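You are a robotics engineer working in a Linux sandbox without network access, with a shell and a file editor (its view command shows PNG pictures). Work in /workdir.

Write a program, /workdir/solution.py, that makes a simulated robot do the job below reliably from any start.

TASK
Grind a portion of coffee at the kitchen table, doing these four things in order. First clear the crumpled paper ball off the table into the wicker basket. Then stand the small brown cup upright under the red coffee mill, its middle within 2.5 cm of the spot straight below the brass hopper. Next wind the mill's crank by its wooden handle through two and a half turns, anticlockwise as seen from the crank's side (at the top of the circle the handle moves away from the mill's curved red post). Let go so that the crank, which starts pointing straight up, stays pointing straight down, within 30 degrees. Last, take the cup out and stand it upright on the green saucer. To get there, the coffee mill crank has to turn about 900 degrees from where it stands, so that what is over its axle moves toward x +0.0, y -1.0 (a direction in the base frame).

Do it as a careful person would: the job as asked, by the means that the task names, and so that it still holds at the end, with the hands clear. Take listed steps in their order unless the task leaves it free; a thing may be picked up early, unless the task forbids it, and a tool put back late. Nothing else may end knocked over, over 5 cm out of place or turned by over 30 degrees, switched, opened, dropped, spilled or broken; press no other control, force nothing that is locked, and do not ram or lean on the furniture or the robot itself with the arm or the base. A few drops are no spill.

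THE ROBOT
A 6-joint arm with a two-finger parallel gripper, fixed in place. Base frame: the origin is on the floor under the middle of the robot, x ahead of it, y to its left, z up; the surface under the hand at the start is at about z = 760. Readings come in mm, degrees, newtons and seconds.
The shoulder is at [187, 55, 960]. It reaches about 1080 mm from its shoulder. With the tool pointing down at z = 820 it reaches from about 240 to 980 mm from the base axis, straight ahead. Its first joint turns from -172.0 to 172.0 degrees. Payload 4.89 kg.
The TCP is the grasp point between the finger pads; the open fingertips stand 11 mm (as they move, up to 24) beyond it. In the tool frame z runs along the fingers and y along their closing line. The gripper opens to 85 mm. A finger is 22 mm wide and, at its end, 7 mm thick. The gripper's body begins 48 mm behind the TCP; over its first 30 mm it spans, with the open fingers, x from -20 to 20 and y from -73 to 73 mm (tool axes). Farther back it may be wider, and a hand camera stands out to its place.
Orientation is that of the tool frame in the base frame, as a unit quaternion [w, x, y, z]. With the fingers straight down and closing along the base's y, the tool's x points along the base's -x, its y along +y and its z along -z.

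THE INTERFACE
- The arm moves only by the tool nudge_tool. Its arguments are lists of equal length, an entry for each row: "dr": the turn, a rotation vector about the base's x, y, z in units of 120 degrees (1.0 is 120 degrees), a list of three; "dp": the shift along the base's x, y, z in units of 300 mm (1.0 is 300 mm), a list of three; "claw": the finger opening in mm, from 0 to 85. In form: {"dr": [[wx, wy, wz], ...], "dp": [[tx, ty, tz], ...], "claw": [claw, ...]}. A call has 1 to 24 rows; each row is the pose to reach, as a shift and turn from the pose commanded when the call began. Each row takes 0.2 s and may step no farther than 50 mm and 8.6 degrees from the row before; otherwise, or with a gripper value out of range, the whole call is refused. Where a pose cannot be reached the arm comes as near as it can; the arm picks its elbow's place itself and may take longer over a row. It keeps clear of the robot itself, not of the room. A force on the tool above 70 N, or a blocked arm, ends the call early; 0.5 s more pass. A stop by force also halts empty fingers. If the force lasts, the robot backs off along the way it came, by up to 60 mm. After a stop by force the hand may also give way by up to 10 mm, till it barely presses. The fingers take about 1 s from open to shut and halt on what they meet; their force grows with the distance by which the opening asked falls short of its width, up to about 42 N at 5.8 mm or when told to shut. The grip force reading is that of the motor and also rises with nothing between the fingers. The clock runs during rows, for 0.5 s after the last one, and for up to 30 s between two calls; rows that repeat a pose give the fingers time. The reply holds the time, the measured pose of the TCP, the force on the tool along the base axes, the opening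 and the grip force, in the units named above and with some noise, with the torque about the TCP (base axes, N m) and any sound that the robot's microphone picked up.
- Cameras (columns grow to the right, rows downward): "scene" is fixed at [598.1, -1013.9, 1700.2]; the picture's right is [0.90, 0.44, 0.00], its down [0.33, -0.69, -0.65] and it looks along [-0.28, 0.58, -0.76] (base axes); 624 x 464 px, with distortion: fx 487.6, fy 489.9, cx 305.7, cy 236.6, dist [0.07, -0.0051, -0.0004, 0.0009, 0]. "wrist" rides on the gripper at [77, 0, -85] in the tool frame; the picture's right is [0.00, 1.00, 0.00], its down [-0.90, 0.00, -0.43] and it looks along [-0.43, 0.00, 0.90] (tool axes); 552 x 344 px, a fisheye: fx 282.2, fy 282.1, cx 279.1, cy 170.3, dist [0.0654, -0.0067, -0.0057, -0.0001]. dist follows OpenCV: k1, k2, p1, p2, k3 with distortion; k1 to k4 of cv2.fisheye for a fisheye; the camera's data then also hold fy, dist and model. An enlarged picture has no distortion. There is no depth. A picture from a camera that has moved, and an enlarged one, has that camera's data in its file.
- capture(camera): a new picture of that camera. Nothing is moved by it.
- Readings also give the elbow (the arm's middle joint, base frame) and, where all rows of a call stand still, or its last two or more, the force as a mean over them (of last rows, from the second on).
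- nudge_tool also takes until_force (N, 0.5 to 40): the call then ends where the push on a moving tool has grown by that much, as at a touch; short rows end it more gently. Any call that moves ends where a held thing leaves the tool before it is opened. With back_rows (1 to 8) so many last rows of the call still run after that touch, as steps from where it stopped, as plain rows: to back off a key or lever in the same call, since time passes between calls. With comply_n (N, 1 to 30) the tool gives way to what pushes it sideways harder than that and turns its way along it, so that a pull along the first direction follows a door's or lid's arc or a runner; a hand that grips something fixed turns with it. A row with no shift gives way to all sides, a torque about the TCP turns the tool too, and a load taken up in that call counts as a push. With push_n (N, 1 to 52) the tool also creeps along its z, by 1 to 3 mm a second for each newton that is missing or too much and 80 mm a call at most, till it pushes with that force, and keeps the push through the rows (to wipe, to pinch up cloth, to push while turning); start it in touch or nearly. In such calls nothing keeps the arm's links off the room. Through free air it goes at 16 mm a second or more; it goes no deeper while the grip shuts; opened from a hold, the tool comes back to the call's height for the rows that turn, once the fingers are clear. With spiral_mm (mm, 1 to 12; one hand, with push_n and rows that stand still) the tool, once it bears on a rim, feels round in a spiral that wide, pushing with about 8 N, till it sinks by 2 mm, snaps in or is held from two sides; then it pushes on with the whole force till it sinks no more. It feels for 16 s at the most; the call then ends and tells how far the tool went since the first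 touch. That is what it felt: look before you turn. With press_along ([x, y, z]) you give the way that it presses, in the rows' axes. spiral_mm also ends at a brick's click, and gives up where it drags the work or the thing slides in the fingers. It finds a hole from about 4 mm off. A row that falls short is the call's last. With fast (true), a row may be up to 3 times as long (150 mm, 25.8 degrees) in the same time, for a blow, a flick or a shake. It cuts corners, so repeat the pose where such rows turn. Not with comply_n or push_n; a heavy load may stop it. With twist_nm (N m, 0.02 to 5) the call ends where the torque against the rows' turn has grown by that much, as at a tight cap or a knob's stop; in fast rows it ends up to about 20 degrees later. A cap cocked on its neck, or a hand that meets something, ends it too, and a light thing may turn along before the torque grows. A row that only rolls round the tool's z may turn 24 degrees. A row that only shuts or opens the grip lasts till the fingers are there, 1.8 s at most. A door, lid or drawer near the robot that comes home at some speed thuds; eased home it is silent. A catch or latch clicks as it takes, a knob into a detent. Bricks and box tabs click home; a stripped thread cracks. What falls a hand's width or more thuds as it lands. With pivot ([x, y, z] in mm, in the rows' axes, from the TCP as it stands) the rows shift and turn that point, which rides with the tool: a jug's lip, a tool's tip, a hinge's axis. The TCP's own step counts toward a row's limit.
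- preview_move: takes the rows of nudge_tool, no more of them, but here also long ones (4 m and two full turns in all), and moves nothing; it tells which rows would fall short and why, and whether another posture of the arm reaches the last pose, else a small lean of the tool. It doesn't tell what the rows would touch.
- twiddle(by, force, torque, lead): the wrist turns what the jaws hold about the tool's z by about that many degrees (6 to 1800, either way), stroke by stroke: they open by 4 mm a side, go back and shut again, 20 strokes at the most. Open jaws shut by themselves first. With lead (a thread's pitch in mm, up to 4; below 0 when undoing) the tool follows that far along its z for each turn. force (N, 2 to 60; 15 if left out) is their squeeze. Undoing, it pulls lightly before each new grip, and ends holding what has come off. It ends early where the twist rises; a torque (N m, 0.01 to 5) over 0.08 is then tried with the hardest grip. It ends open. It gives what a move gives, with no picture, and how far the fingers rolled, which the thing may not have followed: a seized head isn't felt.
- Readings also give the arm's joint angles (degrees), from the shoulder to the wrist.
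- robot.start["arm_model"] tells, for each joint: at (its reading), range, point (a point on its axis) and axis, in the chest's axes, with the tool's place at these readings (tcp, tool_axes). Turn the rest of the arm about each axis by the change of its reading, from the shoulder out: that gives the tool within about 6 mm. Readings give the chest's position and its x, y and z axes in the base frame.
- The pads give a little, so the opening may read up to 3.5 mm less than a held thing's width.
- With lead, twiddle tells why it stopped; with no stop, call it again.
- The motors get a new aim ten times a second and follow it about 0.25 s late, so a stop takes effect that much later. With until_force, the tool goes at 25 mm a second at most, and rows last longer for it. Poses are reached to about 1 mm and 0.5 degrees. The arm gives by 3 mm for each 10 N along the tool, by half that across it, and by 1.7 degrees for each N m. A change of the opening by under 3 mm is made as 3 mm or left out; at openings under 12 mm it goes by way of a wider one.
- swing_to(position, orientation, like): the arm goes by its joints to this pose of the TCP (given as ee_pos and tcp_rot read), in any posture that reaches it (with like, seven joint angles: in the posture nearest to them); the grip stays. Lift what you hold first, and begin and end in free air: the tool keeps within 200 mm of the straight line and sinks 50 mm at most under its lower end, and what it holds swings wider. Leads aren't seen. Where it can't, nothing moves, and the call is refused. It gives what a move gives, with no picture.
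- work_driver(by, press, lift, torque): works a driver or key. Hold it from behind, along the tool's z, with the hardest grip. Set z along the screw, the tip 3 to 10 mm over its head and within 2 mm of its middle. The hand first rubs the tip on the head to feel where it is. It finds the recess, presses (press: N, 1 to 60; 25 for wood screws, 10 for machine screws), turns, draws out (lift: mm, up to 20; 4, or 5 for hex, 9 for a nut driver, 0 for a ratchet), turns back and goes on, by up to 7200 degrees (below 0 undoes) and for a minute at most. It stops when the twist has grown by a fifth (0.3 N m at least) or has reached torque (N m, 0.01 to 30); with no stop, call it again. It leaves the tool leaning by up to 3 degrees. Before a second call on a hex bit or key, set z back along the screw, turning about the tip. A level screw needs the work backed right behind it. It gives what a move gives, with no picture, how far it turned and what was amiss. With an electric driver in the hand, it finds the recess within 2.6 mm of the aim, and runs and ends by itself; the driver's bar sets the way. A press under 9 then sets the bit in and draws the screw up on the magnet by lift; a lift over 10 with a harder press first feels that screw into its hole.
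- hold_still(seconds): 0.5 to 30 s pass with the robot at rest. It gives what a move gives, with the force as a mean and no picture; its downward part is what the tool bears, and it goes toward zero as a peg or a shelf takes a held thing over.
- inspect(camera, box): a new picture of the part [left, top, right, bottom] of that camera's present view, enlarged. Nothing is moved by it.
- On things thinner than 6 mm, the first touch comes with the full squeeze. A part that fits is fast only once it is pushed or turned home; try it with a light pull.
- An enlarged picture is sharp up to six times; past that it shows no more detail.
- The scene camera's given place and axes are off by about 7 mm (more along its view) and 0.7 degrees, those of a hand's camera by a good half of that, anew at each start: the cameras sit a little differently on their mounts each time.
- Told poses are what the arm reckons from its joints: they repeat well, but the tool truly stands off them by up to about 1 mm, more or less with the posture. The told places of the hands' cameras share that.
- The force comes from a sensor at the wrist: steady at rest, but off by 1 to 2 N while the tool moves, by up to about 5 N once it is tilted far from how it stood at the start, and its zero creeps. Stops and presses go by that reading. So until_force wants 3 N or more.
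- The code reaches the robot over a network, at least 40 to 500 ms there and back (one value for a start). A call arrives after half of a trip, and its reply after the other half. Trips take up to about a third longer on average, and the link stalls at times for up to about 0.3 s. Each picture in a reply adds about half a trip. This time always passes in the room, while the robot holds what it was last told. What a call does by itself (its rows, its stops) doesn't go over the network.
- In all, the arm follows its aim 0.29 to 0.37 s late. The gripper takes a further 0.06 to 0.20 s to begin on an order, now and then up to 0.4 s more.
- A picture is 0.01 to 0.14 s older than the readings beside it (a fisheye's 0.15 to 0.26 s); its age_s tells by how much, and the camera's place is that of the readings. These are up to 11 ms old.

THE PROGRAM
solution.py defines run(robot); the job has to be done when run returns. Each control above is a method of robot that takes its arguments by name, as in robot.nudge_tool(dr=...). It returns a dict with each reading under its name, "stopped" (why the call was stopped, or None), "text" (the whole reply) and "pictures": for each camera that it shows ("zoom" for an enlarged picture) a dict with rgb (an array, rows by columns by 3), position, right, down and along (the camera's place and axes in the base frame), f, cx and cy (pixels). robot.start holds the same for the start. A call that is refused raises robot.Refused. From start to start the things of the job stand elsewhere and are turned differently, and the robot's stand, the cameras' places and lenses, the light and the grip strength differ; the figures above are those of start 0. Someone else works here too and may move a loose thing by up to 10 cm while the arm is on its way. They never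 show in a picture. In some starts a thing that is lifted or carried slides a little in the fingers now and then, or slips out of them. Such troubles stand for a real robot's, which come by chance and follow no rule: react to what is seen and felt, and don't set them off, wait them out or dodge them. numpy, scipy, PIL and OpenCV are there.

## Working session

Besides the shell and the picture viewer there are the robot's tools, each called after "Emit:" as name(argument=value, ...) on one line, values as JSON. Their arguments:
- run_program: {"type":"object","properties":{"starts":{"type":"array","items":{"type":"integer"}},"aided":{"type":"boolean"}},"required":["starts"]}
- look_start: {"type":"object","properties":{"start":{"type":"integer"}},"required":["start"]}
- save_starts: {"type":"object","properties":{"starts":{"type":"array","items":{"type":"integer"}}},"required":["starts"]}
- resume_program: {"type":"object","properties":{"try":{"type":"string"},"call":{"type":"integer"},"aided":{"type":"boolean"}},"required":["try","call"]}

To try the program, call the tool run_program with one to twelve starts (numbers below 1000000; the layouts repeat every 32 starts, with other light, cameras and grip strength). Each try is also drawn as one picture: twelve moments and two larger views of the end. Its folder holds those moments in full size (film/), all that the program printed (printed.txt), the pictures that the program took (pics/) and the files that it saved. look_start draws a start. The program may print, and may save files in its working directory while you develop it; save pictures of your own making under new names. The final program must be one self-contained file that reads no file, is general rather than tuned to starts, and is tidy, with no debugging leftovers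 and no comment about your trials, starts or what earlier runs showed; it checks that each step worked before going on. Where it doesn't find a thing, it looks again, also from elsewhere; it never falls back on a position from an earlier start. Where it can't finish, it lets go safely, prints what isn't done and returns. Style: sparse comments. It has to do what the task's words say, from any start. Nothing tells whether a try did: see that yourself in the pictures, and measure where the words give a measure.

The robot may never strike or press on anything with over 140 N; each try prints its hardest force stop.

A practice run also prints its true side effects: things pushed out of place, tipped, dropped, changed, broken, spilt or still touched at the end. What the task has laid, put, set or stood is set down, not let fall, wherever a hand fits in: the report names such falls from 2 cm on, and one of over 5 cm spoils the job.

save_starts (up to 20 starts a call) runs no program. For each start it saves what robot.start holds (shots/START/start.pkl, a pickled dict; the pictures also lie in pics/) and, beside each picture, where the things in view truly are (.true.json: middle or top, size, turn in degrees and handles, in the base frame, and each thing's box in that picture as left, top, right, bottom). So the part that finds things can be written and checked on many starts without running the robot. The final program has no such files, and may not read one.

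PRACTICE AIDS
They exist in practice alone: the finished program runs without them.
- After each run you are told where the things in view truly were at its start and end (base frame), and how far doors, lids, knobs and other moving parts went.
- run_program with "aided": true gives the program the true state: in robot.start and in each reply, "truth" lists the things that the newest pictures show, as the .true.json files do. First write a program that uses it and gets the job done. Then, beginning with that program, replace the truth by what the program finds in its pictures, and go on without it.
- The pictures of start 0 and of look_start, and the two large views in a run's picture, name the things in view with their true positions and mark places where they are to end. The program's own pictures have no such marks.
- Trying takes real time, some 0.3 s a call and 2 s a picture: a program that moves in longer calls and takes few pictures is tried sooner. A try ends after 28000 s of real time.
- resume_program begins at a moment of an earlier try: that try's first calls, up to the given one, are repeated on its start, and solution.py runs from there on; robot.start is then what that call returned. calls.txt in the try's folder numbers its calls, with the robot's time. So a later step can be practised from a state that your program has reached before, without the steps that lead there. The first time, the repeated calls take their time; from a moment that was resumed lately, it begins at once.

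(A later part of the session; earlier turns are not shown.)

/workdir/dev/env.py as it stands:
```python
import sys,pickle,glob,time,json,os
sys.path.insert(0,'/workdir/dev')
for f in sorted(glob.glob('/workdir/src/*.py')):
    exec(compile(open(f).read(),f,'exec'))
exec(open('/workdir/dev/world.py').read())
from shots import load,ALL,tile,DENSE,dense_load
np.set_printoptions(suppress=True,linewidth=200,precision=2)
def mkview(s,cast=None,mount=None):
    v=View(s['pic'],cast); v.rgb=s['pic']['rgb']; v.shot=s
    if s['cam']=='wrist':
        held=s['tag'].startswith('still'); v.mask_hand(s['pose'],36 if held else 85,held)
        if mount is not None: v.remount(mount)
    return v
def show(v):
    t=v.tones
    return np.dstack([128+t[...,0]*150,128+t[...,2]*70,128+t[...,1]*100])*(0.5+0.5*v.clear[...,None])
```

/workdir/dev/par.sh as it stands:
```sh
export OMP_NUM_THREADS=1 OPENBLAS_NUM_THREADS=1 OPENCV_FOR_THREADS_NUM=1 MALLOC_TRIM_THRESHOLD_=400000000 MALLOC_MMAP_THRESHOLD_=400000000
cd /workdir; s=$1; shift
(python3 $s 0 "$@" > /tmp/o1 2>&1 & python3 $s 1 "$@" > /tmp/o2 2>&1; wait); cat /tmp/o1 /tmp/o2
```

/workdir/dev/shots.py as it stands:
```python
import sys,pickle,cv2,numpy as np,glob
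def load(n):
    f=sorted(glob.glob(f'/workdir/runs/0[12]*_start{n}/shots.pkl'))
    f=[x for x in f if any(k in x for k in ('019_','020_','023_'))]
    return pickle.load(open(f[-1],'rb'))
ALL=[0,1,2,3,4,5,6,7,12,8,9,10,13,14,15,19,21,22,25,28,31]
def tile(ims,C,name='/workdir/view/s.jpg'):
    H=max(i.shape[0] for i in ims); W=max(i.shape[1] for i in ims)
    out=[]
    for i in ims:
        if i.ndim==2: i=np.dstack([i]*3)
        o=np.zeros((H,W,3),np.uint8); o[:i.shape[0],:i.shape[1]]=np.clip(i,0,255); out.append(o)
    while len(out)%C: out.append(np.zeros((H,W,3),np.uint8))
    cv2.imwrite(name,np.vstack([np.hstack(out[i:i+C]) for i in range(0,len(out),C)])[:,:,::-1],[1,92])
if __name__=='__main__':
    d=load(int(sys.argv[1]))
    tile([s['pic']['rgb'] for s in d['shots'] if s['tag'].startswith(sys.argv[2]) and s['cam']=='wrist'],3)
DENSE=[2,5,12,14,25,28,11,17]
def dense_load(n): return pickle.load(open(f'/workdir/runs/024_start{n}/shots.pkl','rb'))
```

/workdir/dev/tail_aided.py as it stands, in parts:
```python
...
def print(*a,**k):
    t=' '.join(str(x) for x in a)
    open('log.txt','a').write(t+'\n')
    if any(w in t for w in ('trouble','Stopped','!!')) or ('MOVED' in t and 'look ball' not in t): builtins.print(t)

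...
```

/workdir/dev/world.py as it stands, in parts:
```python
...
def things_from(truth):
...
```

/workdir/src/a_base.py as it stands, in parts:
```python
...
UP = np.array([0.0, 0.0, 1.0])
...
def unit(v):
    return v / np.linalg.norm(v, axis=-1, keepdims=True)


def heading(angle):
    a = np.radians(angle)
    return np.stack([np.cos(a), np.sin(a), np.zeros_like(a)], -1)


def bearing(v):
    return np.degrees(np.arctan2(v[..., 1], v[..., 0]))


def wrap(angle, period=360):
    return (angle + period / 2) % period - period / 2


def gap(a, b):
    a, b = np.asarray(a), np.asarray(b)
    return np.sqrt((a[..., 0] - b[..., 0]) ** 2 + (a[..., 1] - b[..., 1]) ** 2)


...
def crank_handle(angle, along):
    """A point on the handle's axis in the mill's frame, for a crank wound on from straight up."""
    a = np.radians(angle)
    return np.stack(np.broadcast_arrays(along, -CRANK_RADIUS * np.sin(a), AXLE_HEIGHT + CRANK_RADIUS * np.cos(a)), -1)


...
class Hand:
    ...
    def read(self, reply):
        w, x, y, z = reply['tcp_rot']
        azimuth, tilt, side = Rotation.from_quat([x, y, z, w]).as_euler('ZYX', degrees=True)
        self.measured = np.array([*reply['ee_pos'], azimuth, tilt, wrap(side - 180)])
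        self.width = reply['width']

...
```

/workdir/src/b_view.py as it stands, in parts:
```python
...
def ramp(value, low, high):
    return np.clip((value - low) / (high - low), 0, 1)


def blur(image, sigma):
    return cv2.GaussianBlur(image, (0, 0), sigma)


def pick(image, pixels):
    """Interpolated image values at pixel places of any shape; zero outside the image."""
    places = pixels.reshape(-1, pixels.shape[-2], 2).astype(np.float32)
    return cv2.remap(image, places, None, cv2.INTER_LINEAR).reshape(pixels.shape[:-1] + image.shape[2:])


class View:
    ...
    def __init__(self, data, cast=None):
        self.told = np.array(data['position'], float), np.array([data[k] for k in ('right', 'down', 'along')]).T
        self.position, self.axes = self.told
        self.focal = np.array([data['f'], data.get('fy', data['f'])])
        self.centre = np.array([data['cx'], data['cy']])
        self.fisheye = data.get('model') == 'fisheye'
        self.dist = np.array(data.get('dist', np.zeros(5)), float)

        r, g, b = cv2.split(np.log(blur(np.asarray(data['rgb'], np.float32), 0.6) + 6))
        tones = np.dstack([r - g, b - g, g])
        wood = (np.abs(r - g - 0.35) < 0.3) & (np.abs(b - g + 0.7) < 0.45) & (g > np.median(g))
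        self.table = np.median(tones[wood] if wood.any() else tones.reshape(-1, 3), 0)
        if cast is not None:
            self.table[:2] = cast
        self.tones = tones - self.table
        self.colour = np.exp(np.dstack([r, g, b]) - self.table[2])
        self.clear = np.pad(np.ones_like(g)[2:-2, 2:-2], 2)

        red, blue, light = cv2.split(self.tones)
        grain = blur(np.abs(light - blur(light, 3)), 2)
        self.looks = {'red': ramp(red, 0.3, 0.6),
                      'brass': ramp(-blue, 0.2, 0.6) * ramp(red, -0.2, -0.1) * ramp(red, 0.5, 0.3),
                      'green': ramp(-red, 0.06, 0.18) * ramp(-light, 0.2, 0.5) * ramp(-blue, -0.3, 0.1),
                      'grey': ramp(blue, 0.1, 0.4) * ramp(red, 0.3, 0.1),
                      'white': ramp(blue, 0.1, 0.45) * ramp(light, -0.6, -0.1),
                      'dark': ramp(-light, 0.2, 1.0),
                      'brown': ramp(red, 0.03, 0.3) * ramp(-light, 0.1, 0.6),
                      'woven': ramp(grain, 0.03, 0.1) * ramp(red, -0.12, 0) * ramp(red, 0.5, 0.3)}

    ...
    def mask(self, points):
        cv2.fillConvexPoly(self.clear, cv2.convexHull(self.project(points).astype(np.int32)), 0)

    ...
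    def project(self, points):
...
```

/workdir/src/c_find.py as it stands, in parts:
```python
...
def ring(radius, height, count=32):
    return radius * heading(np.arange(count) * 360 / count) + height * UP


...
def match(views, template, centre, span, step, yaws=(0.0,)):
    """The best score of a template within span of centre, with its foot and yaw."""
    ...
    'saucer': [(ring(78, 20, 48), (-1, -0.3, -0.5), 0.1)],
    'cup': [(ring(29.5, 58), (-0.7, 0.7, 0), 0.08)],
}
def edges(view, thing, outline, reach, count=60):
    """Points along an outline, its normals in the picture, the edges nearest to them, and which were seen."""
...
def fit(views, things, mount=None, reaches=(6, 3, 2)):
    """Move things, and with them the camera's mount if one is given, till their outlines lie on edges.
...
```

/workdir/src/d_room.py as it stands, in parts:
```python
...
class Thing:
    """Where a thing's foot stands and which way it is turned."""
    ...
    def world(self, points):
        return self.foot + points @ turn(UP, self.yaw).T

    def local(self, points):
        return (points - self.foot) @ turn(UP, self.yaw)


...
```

View /workdir/view/s.jpg

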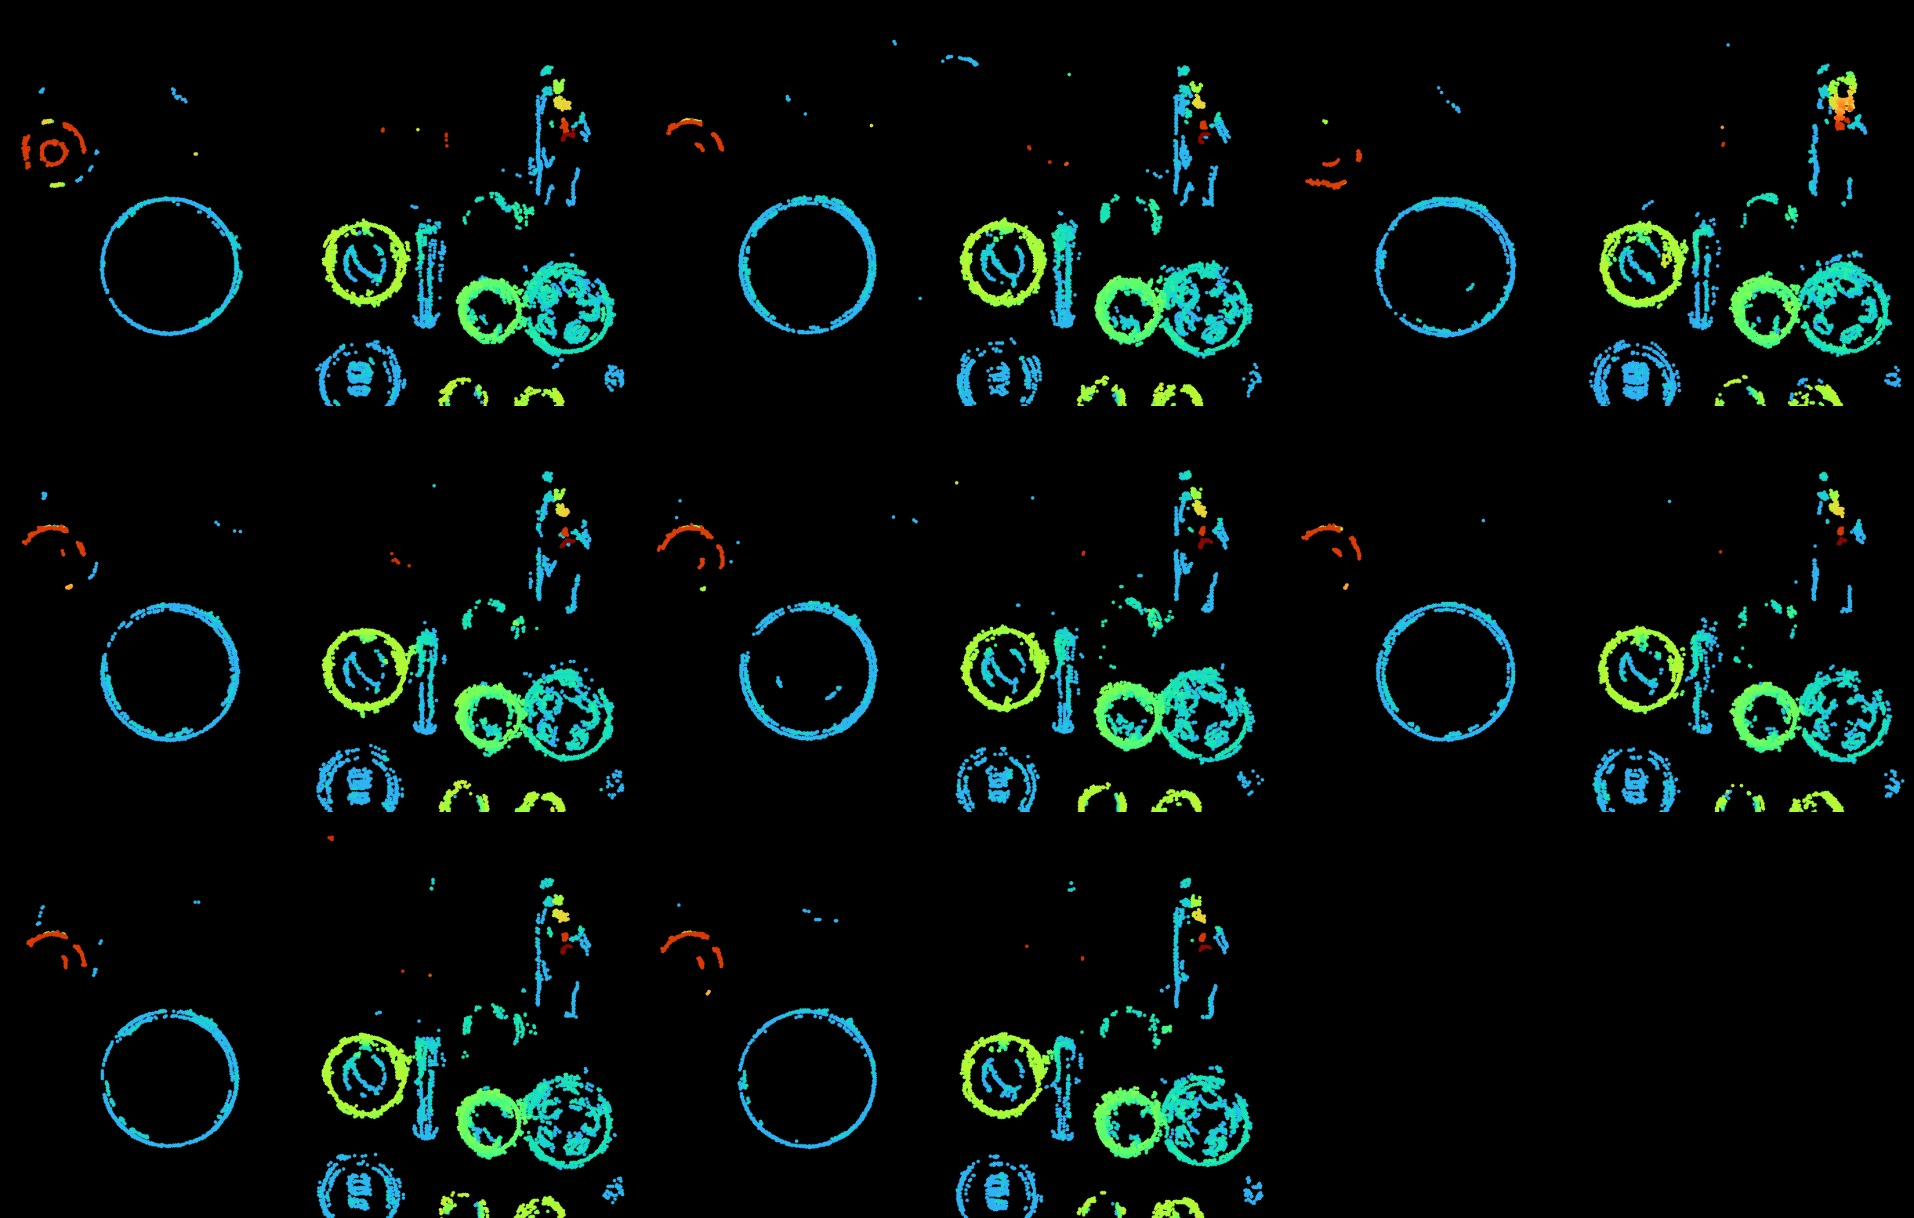

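```bash
cd /workdir && cat > dev/c9.py <<'E'
exec(open('/workdir/dev/env.py').read())
for n in DENSE[int(sys.argv[1])::2]:
    d=dense_load(n); S=[s for s in d['shots'] if s['tag']=='survey' and s['cam']=='wrist']
    T=things_from(S[-1]['truth']); m=T['mill']
    V=[mkview(s) for s in S]; cast=np.median([v.table[:2] for v in V],0); V=[mkview(s,cast) for s in S]
    mill=Thing(m.foot+[3,-3,0],m.yaw+1.5); sau=Thing(T['saucer'].foot+[2,3,0])
    mount,share=fit(V,dict(mill=mill,saucer=sau),np.zeros(6))
    for v in V: v.mask(mill.world(np.vstack([ring(53,247),ring(35,125)])))
    out='%2d'%n; t=time.time()
    for name in ('saucer','basket','cup','ball'):
        sc,f=match(V,TEMPLATES[name],mill.world(np.array([-100,-100,0])),550,{'saucer':8,'basket':8}.get(name,5)); s_,G=match.last; s2=np.where(gap(G,T[name].foot)>(100 if name in('basket','saucer') else 45),s_[0],-1)
        out+=' | %s %.2f/%.2f %s %3.0f'%(name,sc,s2.max(),m.local(G.reshape(-1,3)[s2.argmax()])[:2].round().astype(int),gap(f.foot,T[name].foot))
    print(out,'cup at',m.local(T['cup'].foot)[:2].round(),'%.1f'%(time.time()-t))
E
bash dev/par.sh dev/c9.py
```

```text
 2 | saucer 0.83/0.03 [ 180 -243]   2 | basket 0.63/0.18 [ 124 -163]   7 | cup 1.02/0.62 [ 195 -459]   4 | ball 0.78/0.45 [ -60 -429]   1 cup at [-124.   92.] 0.7
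12 | saucer 0.82/0.03 [ 171 -247]   8 | basket 0.60/0.18 [ 160 -326]   1 | cup 1.08/0.59 [ 190 -453]   1 | ball 0.86/0.64 [ 486 -206]   3 cup at [-74. -50.] 0.7
25 | saucer 0.88/0.03 [ 181 -243]   3 | basket 0.66/0.17 [ 125 -155]   2 | cup 1.00/0.63 [ 196 -449]   2 | ball 0.72/0.43 [ -59 -414]   3 cup at [-89. 109.] 0.7
11 | saucer 0.86/0.04 [ 180 -243]   2 | basket 0.64/0.16 [ 124 -155]   5 | cup 1.11/0.63 [ 195 -459]   2 | ball 0.82/0.44 [ -60 -419]   4 cup at [-141.  -37.] 0.7
 5 | saucer 0.87/0.03 [ 180 -243]   2 | basket 0.57/0.18 [ 124 -155]   7 | cup 1.05/0.63 [ 195 -454]   2 | ball 0.78/0.46 [ -60 -424]   3 cup at [-184.   65.] 0.7
14 | saucer 0.83/0.03 [ 172 -247]   7 | basket 0.65/0.16 [ 121 -162]   5 | cup 1.07/0.63 [ 197 -460]   2 | ball 0.93/0.61 [ 487 -206]   4 cup at [-152.   12.] 0.7
28 | saucer 0.85/0.04 [ 180 -243]   2 | basket 0.57/0.15 [ 148 -331]   3 | cup 0.93/0.62 [ 195 -459]   2 | ball 0.70/0.43 [ 335 -424]   1 cup at [-205.  138.] 0.7
17 | saucer 0.83/0.03 [ 179 -244]   2 | basket 0.59/0.17 [ 123 -156]   3 | cup 1.02/0.63 [ 194 -460]   2 | ball 0.64/0.45 [ -61 -435]   5 cup at [-74. -33.] 0.7
```

```bash
cd /workdir && python3 - <<'E'
s=open('src/b_view.py').read()
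s=s.replace("""        self.looks = {'red'""","""        grey = ramp(blue, 0.1, 0.4) * ramp(blue, 1.05, 0.8) * ramp(red, 0.3, 0.1) * ramp(red, -0.6, -0.4)
        self.looks = {'red'""")
s=s.replace("""'grey': ramp(blue, 0.1, 0.4) * ramp(red, 0.3, 0.1),""","'grey': grey,")
s=s.replace("""'white': ramp(blue, 0.1, 0.45) * ramp(light, -0.6, -0.1),""","""'white': grey * ramp(blue, 0.1, 0.45) * ramp(light, -0.7, -0.2),""")
open('src/b_view.py','w').write(s)
E
cat > dev/c10.py <<'E'
exec(open('/workdir/dev/env.py').read())
MM=pickle.load(open('dev/mounts.pkl','rb')); R=[]
names=sys.argv[2].split(',')
for n in ALL[int(sys.argv[1])::2]:
    d=load(n)
    for i,s in enumerate(d['shots']):
        name=s['tag'].split()[-1]
        if name not in names: continue
        T=things_from(s['truth']); v=mkview(s,MM[n][1],MM[n][0]); t=T[name]; t0=time.time()
        base=np.array([*t.foot[:2],t.foot[2]])
        sc,f=match([v],TEMPLATES[name],base+[21,-13,0],140,{'saucer':4,'basket':4}.get(name,2.5)); s_,G=match.last
        s2=np.where(gap(G,t.foot)>(60 if name in('basket','saucer') else 40),s_[0],-1)
        e1=gap(f.foot,t.foot); sh=0
        if name in OUTLINES: sh=fit([v],{name:f},reaches=(5,3))[1][name]
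        eye=v.position-t.foot-(59 if name=='cup' else 20)*UP; el=np.degrees(np.arctan2(eye[2],np.hypot(*eye[:2])))
        R.append((s['tag'],n,i,sc,s2.max(),e1,gap(f.foot,t.foot),sh,el,t.foot[2]-760,((f.foot-t.foot)[:2]@unit(eye[:2])),time.time()-t0))
pickle.dump(R,open(f'/tmp/r{sys.argv[1]}.pkl','wb'))
E
cat > dev/c11.py <<'E'
import pickle,numpy as np
np.set_printoptions(suppress=True,linewidth=200,precision=2)
R=pickle.load(open('/tmp/r0.pkl','rb'))+pickle.load(open('/tmp/r1.pkl','rb'))
G={}
for r in R: G.setdefault((r[0],r[9]>4,'low' if r[8]<18 else 'mid' if r[8]<50 else 'top'),[]).append(r[1:])
print('n i score second e1 e2 share elev z toward t')
for k,A in sorted(G.items()):
    A=np.array(A); print(k,len(A),'median',np.median(A,0)[2:]); 
    for j in {np.argmin(A[:,2]),np.argmin(A[:,2]-A[:,3]),np.argmax(A[:,5]),np.argmin(A[:,6])}: print('     ',A[j,:-1])
E
bash dev/par.sh dev/c10.py ball,cup,basket,saucer; python3 dev/c11.py
```

```text
n i score second e1 e2 share elev z toward t
('confirm ball', np.False_, 'top') 21 median [ 0.92  0.58  3.35  3.35  0.   62.35  0.    1.11  0.03]
      [ 0.   10.    0.72  0.52  6.8   6.8   0.   62.11  0.   -2.06]
      [ 4.   10.    0.71  0.67  3.16  3.16  0.   62.42  0.   -2.73]
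      [ 3.   10.    0.62  0.56  3.16  3.16  0.   63.46  0.   -3.16]
      [ 8.   10.    0.74  0.47  8.73  8.73  0.   61.5   0.    8.55]
('confirm cup', np.False_, 'low') 43 median [ 0.88  0.66  4.47  2.32  0.92  9.36  0.   -1.71  0.04]
      [ 2.   15.    0.63  0.62 17.03  4.02  0.72 11.2   0.   -3.71]
      [13.   15.    0.63  0.62  5.    1.25  0.92  9.44  0.   -0.44]
      [22.   15.    0.89  0.68  6.02  9.2   0.95  7.84  0.   -8.69]
('confirm cup', np.False_, 'mid') 27 median [ 1.    0.34  3.16  1.81  0.02 45.31  0.    1.16  0.05]
      [ 0.   29.    1.21  0.71  1.58  1.81  0.   30.36  0.    1.77]
      [ 7.   28.    1.    0.3   2.5   3.18  0.47 46.18  0.   -2.65]
      [25.   15.    0.78  0.78  4.03  1.69  0.   46.37  0.    1.16]
('confirm cup', np.False_, 'top') 7 median [ 1.01  0.4   3.16  1.72  0.35 58.71  0.    1.16  0.04]
      [ 9.   15.    0.79  0.4   3.54  2.02  0.35 58.24  0.   -1.88]
      [21.   15.    0.79  0.53  2.24  1.79  0.43 59.29  0.   -1.69]
      [10.   15.    1.04  0.3   1.12  1.25  0.02 59.46  0.    1.23]
('look ball', np.False_, 'top') 21 median [ 0.99  0.48  3.16  3.16  0.   71.42  0.    1.48  0.03]
      [ 0.    9.    0.84  0.68  1.12  1.12  0.   70.89  0.    1.  ]
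      [ 2.    9.    0.99  0.3   6.02  6.02  0.   72.64  0.    5.75]
      [12.    9.    0.78  0.71  2.24  2.24  0.   71.05  0.    2.15]
('look ball', np.True_, 'top') 21 median [ 0.98  0.41  3.54  3.54  0.   72.09  6.    2.4   0.03]
      [ 0.   12.    0.93  0.62  5.7   5.7   0.   72.09  6.   -4.37]
      [ 2.   12.    0.98  0.66  6.02  6.02  0.   76.67  6.    5.79]
      [ 1.   12.    0.79  0.16  5.59  5.59  0.   64.11  6.    5.2 ]
      [15.   12.    0.89  0.66  4.03  4.03  0.   71.55  6.    2.4 ]
('look basket', np.False_, 'top') 21 median [ 0.71  0.12  3.16  3.16  0.   77.55  0.   -0.13  0.05]
      [ 0.   13.    0.74  0.13  1.41  1.41  0.   77.39  0.   -0.38]
      [ 2.   13.    0.7   0.12  7.07  7.07  0.   78.17  0.   -4.14]
      [ 9.   13.    0.66  0.11  3.16  3.16  0.   77.31  0.   -3.14]
('look cup', np.False_, 'mid') 43 median [ 1.13  0.45  3.16  2.22  0.63 35.73  0.    1.34  0.04]
      [ 0.   20.    1.11  0.77  3.35  2.71  0.7  34.91  0.    2.7 ]
      [28.   26.    1.15  0.54  4.61  3.8   0.   35.39  0.    3.8 ]
      [ 8.   17.    0.85  0.33  1.12  1.83  0.75 35.02  0.    1.82]
      [ 1.   17.    1.06  0.39  6.02  5.02  0.02 35.73  0.    4.81]
('look cup', np.False_, 'top') 55 median [ 1.09  0.33  3.35  1.69  0.73 71.46  0.    1.09  0.04]
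      [ 8.   27.    0.95  0.27  4.61  1.85  0.58 71.03  0.    1.67]
      [21.   14.    1.1   0.79  4.61  2.34  0.92 71.64  0.    2.25]
      [ 1.   25.    1.05  0.43  6.02  3.05  0.73 71.25  0.    2.92]
      [ 4.   17.    1.11  0.32  5.    1.69  0.   71.39  0.    1.36]
('look cup', np.True_, 'top') 21 median [ 1.1   0.47  3.54  1.59  0.55 71.53  7.    1.53  0.04]
      [19.   34.    0.97  0.4   3.54  2.88  0.55 59.44  7.    2.83]
      [22.   31.    1.03  0.47  3.16  1.85  0.02 70.54  7.   -1.28]
('look saucer', np.False_, 'top') 63 median [ 0.89  0.18  1.41  0.65  1.   74.07  0.    0.27  0.03]
      [19.   33.    0.76  0.18  4.24  1.05  1.   61.79  0.    1.04]
      [ 0.   23.    0.85  0.17  3.16  0.82  0.27 73.73  0.   -0.82]
      [ 1.   24.    0.88  0.2   5.83  2.7   1.   73.83  0.    2.26]
('still basket', np.False_, 'top') 21 median [ 0.48  0.17  5.83  5.83  0.   73.27  0.   -5.83  0.05]
      [ 0.   11.    0.52  0.22  5.83  5.83  0.   72.92  0.   -5.81]
      [ 2.   11.    0.51  0.16  9.9   9.9   0.   74.32  0.   -9.9 ]
      [28.   11.    0.43  0.16  9.49  9.49  0.   73.16  0.   -7.56]
      [ 9.   11.    0.43  0.15  3.16  3.16  0.   72.72  0.   -3.16]
```

```bash
cd /workdir && cat > dev/c12.py <<'E'
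exec(open('/workdir/dev/env.py').read())
# lip dims from close views, with mounts refined against truth
MM=pickle.load(open('dev/mounts.pkl','rb')); obs=[]; M2={}
for n in ALL:
    d=load(n); m=things_from(d['shots'][-1]['truth'])
    S=[s for s in d['shots'] if s['cam']=='wrist' and s['tag'] in('survey','crank','look saucer','start')]
    V=[mkview(s,MM[n][1],MM[n][0]) for s in S]; T=things_from(S[-1]['truth'])
    mount,sh=fit(V,dict(mill=T['mill'],saucer=T['saucer']),MM[n][0],(4,2)); M2[n]=(mount,MM[n][1])
    for s in d['shots']:
        if s['tag'] in('look cup','confirm cup'):
            t=things_from(s['truth'])['cup']; v=mkview(s,MM[n][1],mount)
            if t.tilt>1: continue
            if t.foot[2]>764: continue
            pts,nr,px,vis=edges(v,t,(ring(28.7,58.5),(-0.7,0.7,0),0.08),6)
            eye=v.position-t.foot-59*UP; obs.append((v,t,pts,nr,px,np.degrees(np.arctan2(eye[2],np.hypot(*eye[:2])))))
pickle.dump(M2,open('dev/mounts.pkl','wb'))
for lo,hi in ((0,18),(18,50),(50,90),(18,90)):
    O=[o for o in obs if lo<o[5]<hi]
    def res(p): return np.concatenate([((v.project(t.world(pts*[p[0]/28.7,p[0]/28.7,p[1]/58.5]))-px)*nr).sum(1) for v,t,pts,nr,px,e in O])
    r=least_squares(res,[28.7,58.5],loss='soft_l1'); print(lo,hi,len(O),r.x,np.median(np.abs(r.fun)))
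ims=[]
for v,t,pts,nr,px,e in obs[::7][:24]:
    im=cv2.resize(v.rgb,None,fx=2,fy=2,interpolation=cv2.INTER_CUBIC)
    for b in px: cv2.circle(im,tuple(np.rint(b*2+.5).astype(int)),1,(0,0,255),-1)
    c=np.clip((v.project(t.foot+40*UP)*2).astype(int),155,[1104-155,688-155]); ims.append(im[c[1]-155:c[1]+155,c[0]-155:c[0]+155])
tile(ims,6)
E
python3 dev/c12.py
```

```text
0 18 43 [29.41 58.87] 0.606989850366521
18 50 70 [30.52 57.78] 1.0462504543240359
50 90 62 [30.36 57.66] 1.0809480410075951
18 90 132 [30.44 57.77] 1.0643761707320203
```

View /workdir/view/s.jpg

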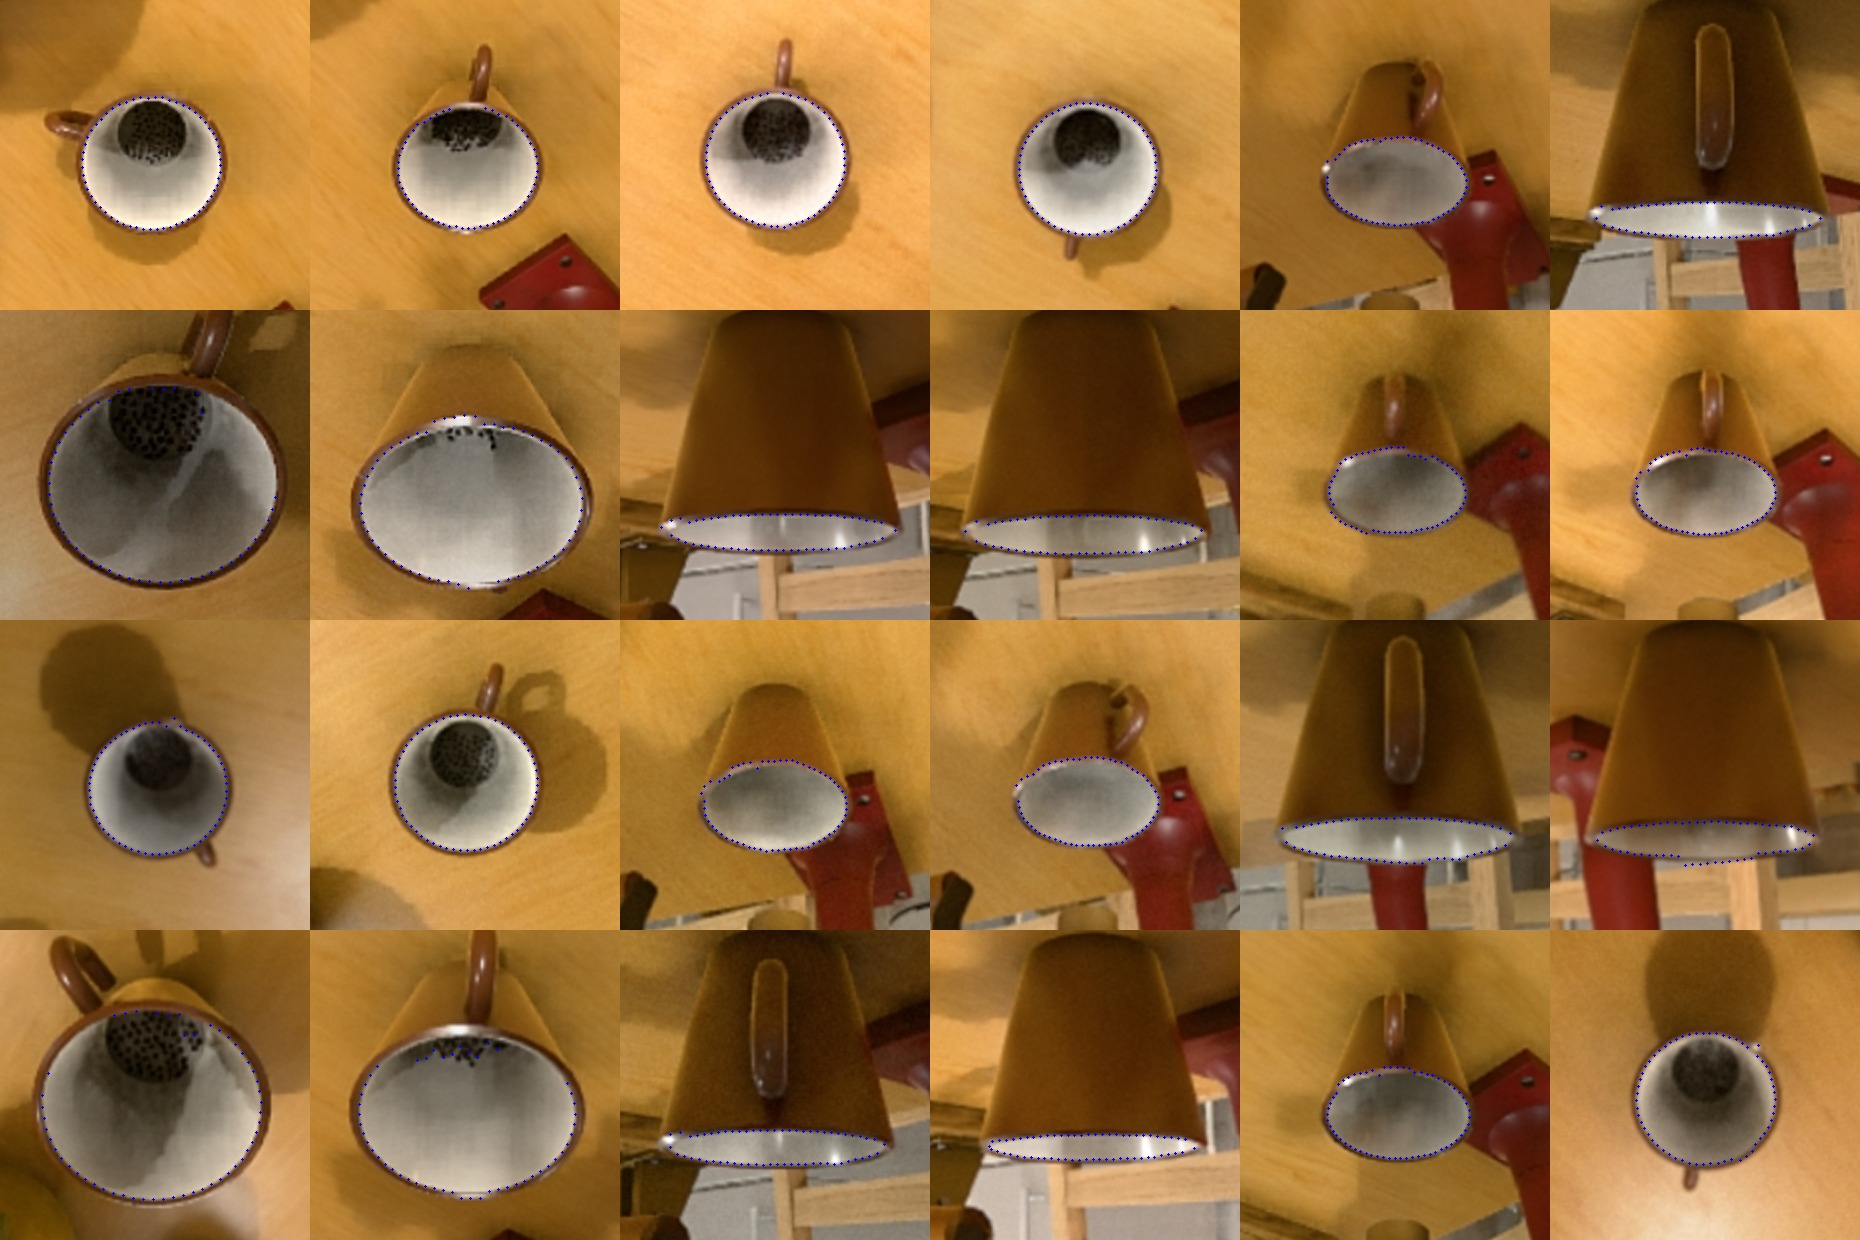

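```bash
cd /workdir && python3 - <<'E'
s=open('src/c_find.py').read()
s=s.replace("(ring(29.5, 58), ","(ring(30.2, 58.3), ")
s+='''

def bar_scores(views, look, points, ways, beside):
    """How clearly bars show that run through rows of points along the ways, one score for each row."""
    total, seen = 0, 0
    for view in views:
        across = beside * unit(np.cross(ways, points - view.position))
        pixels = view.project(np.stack([points, points + across, points - across]))
        middle, left, right = pick(blur(view.looks[look], 0.7), pixels)
        clear = pick(view.clear, pixels).min(0)
        total += (clear * np.maximum(middle - np.maximum(left, right), -0.1)).sum(-1)
        seen += clear.sum(-1)
    return total / np.maximum(seen, points.shape[-2] * len(views) / 3)


def cup_handle(views, foot):
    """The direction of the cup's handle, and by how much it beats all others."""
    yaws = np.arange(0, 360, 3.0)
    radii, heights = np.array([(37, 50), (41, 50), (45, 48), (48, 44), (50, 38), (49, 31)], float).T
    points = foot + radii[:, None] * heading(yaws)[:, None] + heights[:, None] * UP
    scores = bar_scores(views, 'brown', points, np.gradient(points, axis=1), 7)
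    scores = ndimage.gaussian_filter1d(scores, 1, mode='wrap')
    best = np.argmax(scores)
    return yaws[best], scores[best] - max(scores[np.abs(wrap(yaws - yaws[best])) > 25].max(), 0)
'''
open('src/c_find.py','w').write(s)
E
cat > dev/c13.py <<'E'
exec(open('/workdir/dev/env.py').read())
MM=pickle.load(open('dev/mounts.pkl','rb')); R=[]
for n in ALL[int(sys.argv[1])::2]:
    d=load(n)
    for i,s in enumerate(d['shots']):
        if s['tag'] not in('look cup','confirm cup'): continue
        T=things_from(s['truth']); v=mkview(s,MM[n][1],MM[n][0]); t=T['cup']; f=Thing(t.foot+[2,-2,0])
        sh=fit([v],{'cup':f},reaches=(6,3))[1]['cup']
        yaw,mg=cup_handle([v],f.foot)
        eye=v.position-t.foot-59*UP; el=np.degrees(np.arctan2(eye[2],np.hypot(*eye[:2])))
        R.append((s['tag'],n,i,mg,wrap(yaw-t.yaw),wrap(t.yaw-bearing(eye)),gap(f.foot,t.foot),sh,el,t.foot[2]-760))
    S=[s for s in d['shots'] if s['tag']=='survey' and s['cam']=='wrist']; t=things_from(S[-1]['truth'])['cup']
    V=[mkview(s,MM[n][1],MM[n][0]) for s in S]; f=Thing(t.foot+[2,-2,0]); sh=fit(V,{'cup':f},reaches=(3,2))[1]['cup']; yaw,mg=cup_handle(V,f.foot)
    R.append(('survey',n,0,mg,wrap(yaw-t.yaw),0,gap(f.foot,t.foot),sh,70,0))
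pickle.dump(R,open(f'/tmp/r{sys.argv[1]}.pkl','wb'))
E
cat > dev/c14.py <<'E'
import pickle,numpy as np
np.set_printoptions(suppress=True,linewidth=200,precision=2)
R=pickle.load(open('/tmp/r0.pkl','rb'))+pickle.load(open('/tmp/r1.pkl','rb'))
G={}
for r in R: G.setdefault((r[0],bool(r[9]>4),'low' if r[8]<18 else 'mid' if r[8]<50 else 'top'),[]).append(r[1:])
print('n i margin yawerr handle-vs-eye poserr share elev z')
for k,A in sorted(G.items()):
    A=np.array(A); bad=np.abs(A[:,3])>9
    print(k,len(A),'margin pct',np.percentile(A[:,2],[0,20,50]),'bad',bad.sum(),'their max margin',A[bad,2].max(initial=0).round(2),'good err',np.abs(A[~bad,3]).mean().round(1),'pos',np.percentile(A[:,5],[50,100]),'share',np.percentile(A[:,6],[0,50]))
    if k[2]=='top': print(A[bad][:6]) if bad.any() else 0
E
bash dev/par.sh dev/c13.py; python3 dev/c14.py
```

```text
n i margin yawerr handle-vs-eye poserr share elev z
('confirm cup', False, 'low') 43 margin pct [0.   0.01 0.04] bad 43 their max margin 0.41 good err nan pos [3.55 9.32] share [0.77 0.95]
('confirm cup', False, 'mid') 27 margin pct [0.   0.05 0.11] bad 12 their max margin 0.18 good err 2.3 pos [1.62 2.94] share [0.   0.78]
('confirm cup', False, 'top') 7 margin pct [0.   0.01 0.03] bad 2 their max margin 0.01 good err 2.2 pos [1.63 2.32] share [0.95 0.98]
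[[   9.     15.      0.01  147.   -155.76    2.17    0.95   58.59    0.  ]
 [  21.     15.      0.    164.   -152.3     2.09    1.     59.61    0.  ]]
('look cup', False, 'mid') 43 margin pct [0.   0.01 0.03] bad 38 their max margin 0.08 good err 2.6 pos [2.09 4.44] share [0.53 0.77]
('look cup', False, 'top') 55 margin pct [0.02 0.13 0.24] bad 0 their max margin 0.0 good err 2.4 pos [1.59 2.86] share [0.9 1. ]
('look cup', True, 'top') 21 margin pct [0.11 0.2  0.24] bad 0 their max margin 0.0 good err 1.0 pos [1.48 2.76] share [0.88 0.98]
('survey', False, 'top') 21 margin pct [0.   0.01 0.04] bad 1 their max margin 0.0 good err 2.8 pos [1.89 2.96] share [0.68 0.85]
[[  28.      0.      0.   -164.      0.      1.43    0.94   70.      0.  ]]/workdir/dev/c14.py:9: RuntimeWarning: Mean of empty slice.
  print(k,len(A),'margin pct',np.percentile(A[:,2],[0,20,50]),'bad',bad.sum(),'their max margin',A[bad,2].max(initial=0).round(2),'good err',np.abs(A[~bad,3]).mean().round(1),'pos',np.percentile(A[:,5],[50,100]),'share',np.percentile(A[:,6],[0,50]))
numpy/_core/_methods.py:144: RuntimeWarning: invalid value encountered in scalar divide
  ret = ret.dtype.type(ret / rcount)
```

```bash
cd /workdir && grep -h "look cup" runs/02[03]*/log.txt | awk '{for(i=1;i<=NF;i++) if($i=="yaw") print $(i+1)}' | sort -n | uniq -c | tr '\n' ';'; cat >> src/c_find.py <<'E'


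def crank_angle(views, mill):
    """How far the crank stands past straight up, and by how much that beats all other angles."""
    angles = np.arange(0, 360, 1.0)
    points = mill.world(crank_handle(angles[:, None], np.arange(76, 126, 6.0)))
    scores = ndimage.gaussian_filter1d(bar_scores(views, 'brown', points, heading(mill.yaw), 17), 3, mode='wrap')
    best = np.argmax(scores)
    return angles[best], scores[best] - max(scores[np.abs(wrap(angles - best)) > 25].max(), 0), scores
E
cat > dev/c15.py <<'E'
exec(open('/workdir/dev/env.py').read())
MM=pickle.load(open('dev/mounts.pkl','rb')); R=[]
for n in ALL[int(sys.argv[1])::2]:
    d=load(n); out='%2d'%n
    for tag in ('survey','crank'):
        S=[s for s in d['shots'] if s['tag']==tag and s['cam']=='wrist']; m=things_from(S[-1]['truth'])['mill']; now=S[-1]['truth']['coffee mill crank']['now']
        V=[mkview(s,MM[n][1],MM[n][0]) for s in S]
        a,mg,sc=crank_angle(V,m); out+=' | %s err %4.0f margin %.2f top %.2f'%(tag,wrap(a-now),mg,sc.max())
    for v in V: a,mg,sc=crank_angle([v],m); out+=' (%4.0f %.2f)'%(wrap(a-now),sc.max())
    print(out)
E
bash dev/par.sh dev/c15.py
```

```text
      4 -1;     54 0;      8 1;      1 2;      1 5; 0 | survey err   -3 margin 0.20 top 0.25 | crank err    5 margin 0.33 top 0.78 (   5 0.78)
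 2 | survey err   -4 margin 0.18 top 0.23 | crank err    5 margin 0.53 top 0.82 (   5 0.82)
 4 | survey err   -3 margin 0.25 top 0.30 | crank err    2 margin 0.10 top 0.24 (   4 0.30) (   4 0.45) ( 172 0.42)
 6 | survey err   -3 margin 0.21 top 0.24 | crank err    4 margin 0.16 top 0.26 (   5 0.35) (   3 0.54) ( 171 0.41)
12 | survey err   -3 margin 0.18 top 0.25 | crank err    3 margin 0.11 top 0.18 (   4 0.25) (   2 0.40) ( 170 0.31)
 9 | survey err   -1 margin 0.14 top 0.21 | crank err    3 margin 0.09 top 0.19 (   4 0.26) (   2 0.42) ( 171 0.34)
13 | survey err   -3 margin 0.22 top 0.26 | crank err    3 margin 0.16 top 0.30 (   4 0.42) (   2 0.58) ( 170 0.44)
15 | survey err   -3 margin 0.17 top 0.21 | crank err    3 margin 0.13 top 0.20 (   4 0.28) (   3 0.43) ( 169 0.33)
21 | survey err   -2 margin 0.18 top 0.21 | crank err    2 margin 0.12 top 0.20 (   3 0.28) (   1 0.42) ( 169 0.33)
25 | survey err   -2 margin 0.16 top 0.20 | crank err    4 margin 0.13 top 0.20 (   4 0.30) (   3 0.40) ( 167 0.34)
31 | survey err   -2 margin 0.19 top 0.21 | crank err    3 margin 0.10 top 0.21 (   4 0.29) (   3 0.45) ( 170 0.34)
 1 | survey err   -2 margin 0.16 top 0.24 | crank err    3 margin 0.32 top 0.83 (   3 0.83)
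 3 | survey err   -2 margin 0.19 top 0.21 | crank err    2 margin 0.15 top 0.23 (   2 0.32) (   2 0.46) ( 168 0.32)
 5 | survey err   -3 margin 0.20 top 0.24 | crank err    5 margin 0.11 top 0.26 (   6 0.36) (   4 0.53) ( 170 0.43)
 7 | survey err   -1 margin 0.10 top 0.17 | crank err    3 margin 0.12 top 0.21 (   3 0.29) (   2 0.45) ( 170 0.34)
 8 | survey err   -3 margin 0.15 top 0.23 | crank err    2 margin 0.13 top 0.33 (   3 0.44) (   2 0.62) ( 172 0.49)
10 | survey err   -3 margin 0.16 top 0.19 | crank err    3 margin 0.10 top 0.20 (   4 0.27) (   3 0.43) ( 171 0.34)
14 | survey err   -2 margin 0.20 top 0.22 | crank err    3 margin 0.13 top 0.25 (   4 0.38) (   2 0.49) ( 170 0.39)
19 | survey err   -2 margin 0.23 top 0.27 | crank err    2 margin 0.11 top 0.20 (   3 0.28) (   1 0.41) ( 168 0.37)
22 | survey err   -3 margin 0.29 top 0.32 | crank err    1 margin 0.16 top 0.29 (   4 0.31) (   2 0.49) ( 176 0.41)
28 | survey err   -2 margin 0.18 top 0.22 | crank err    3 margin 0.12 top 0.23 (   4 0.33) (   3 0.47) ( 171 0.37)
```

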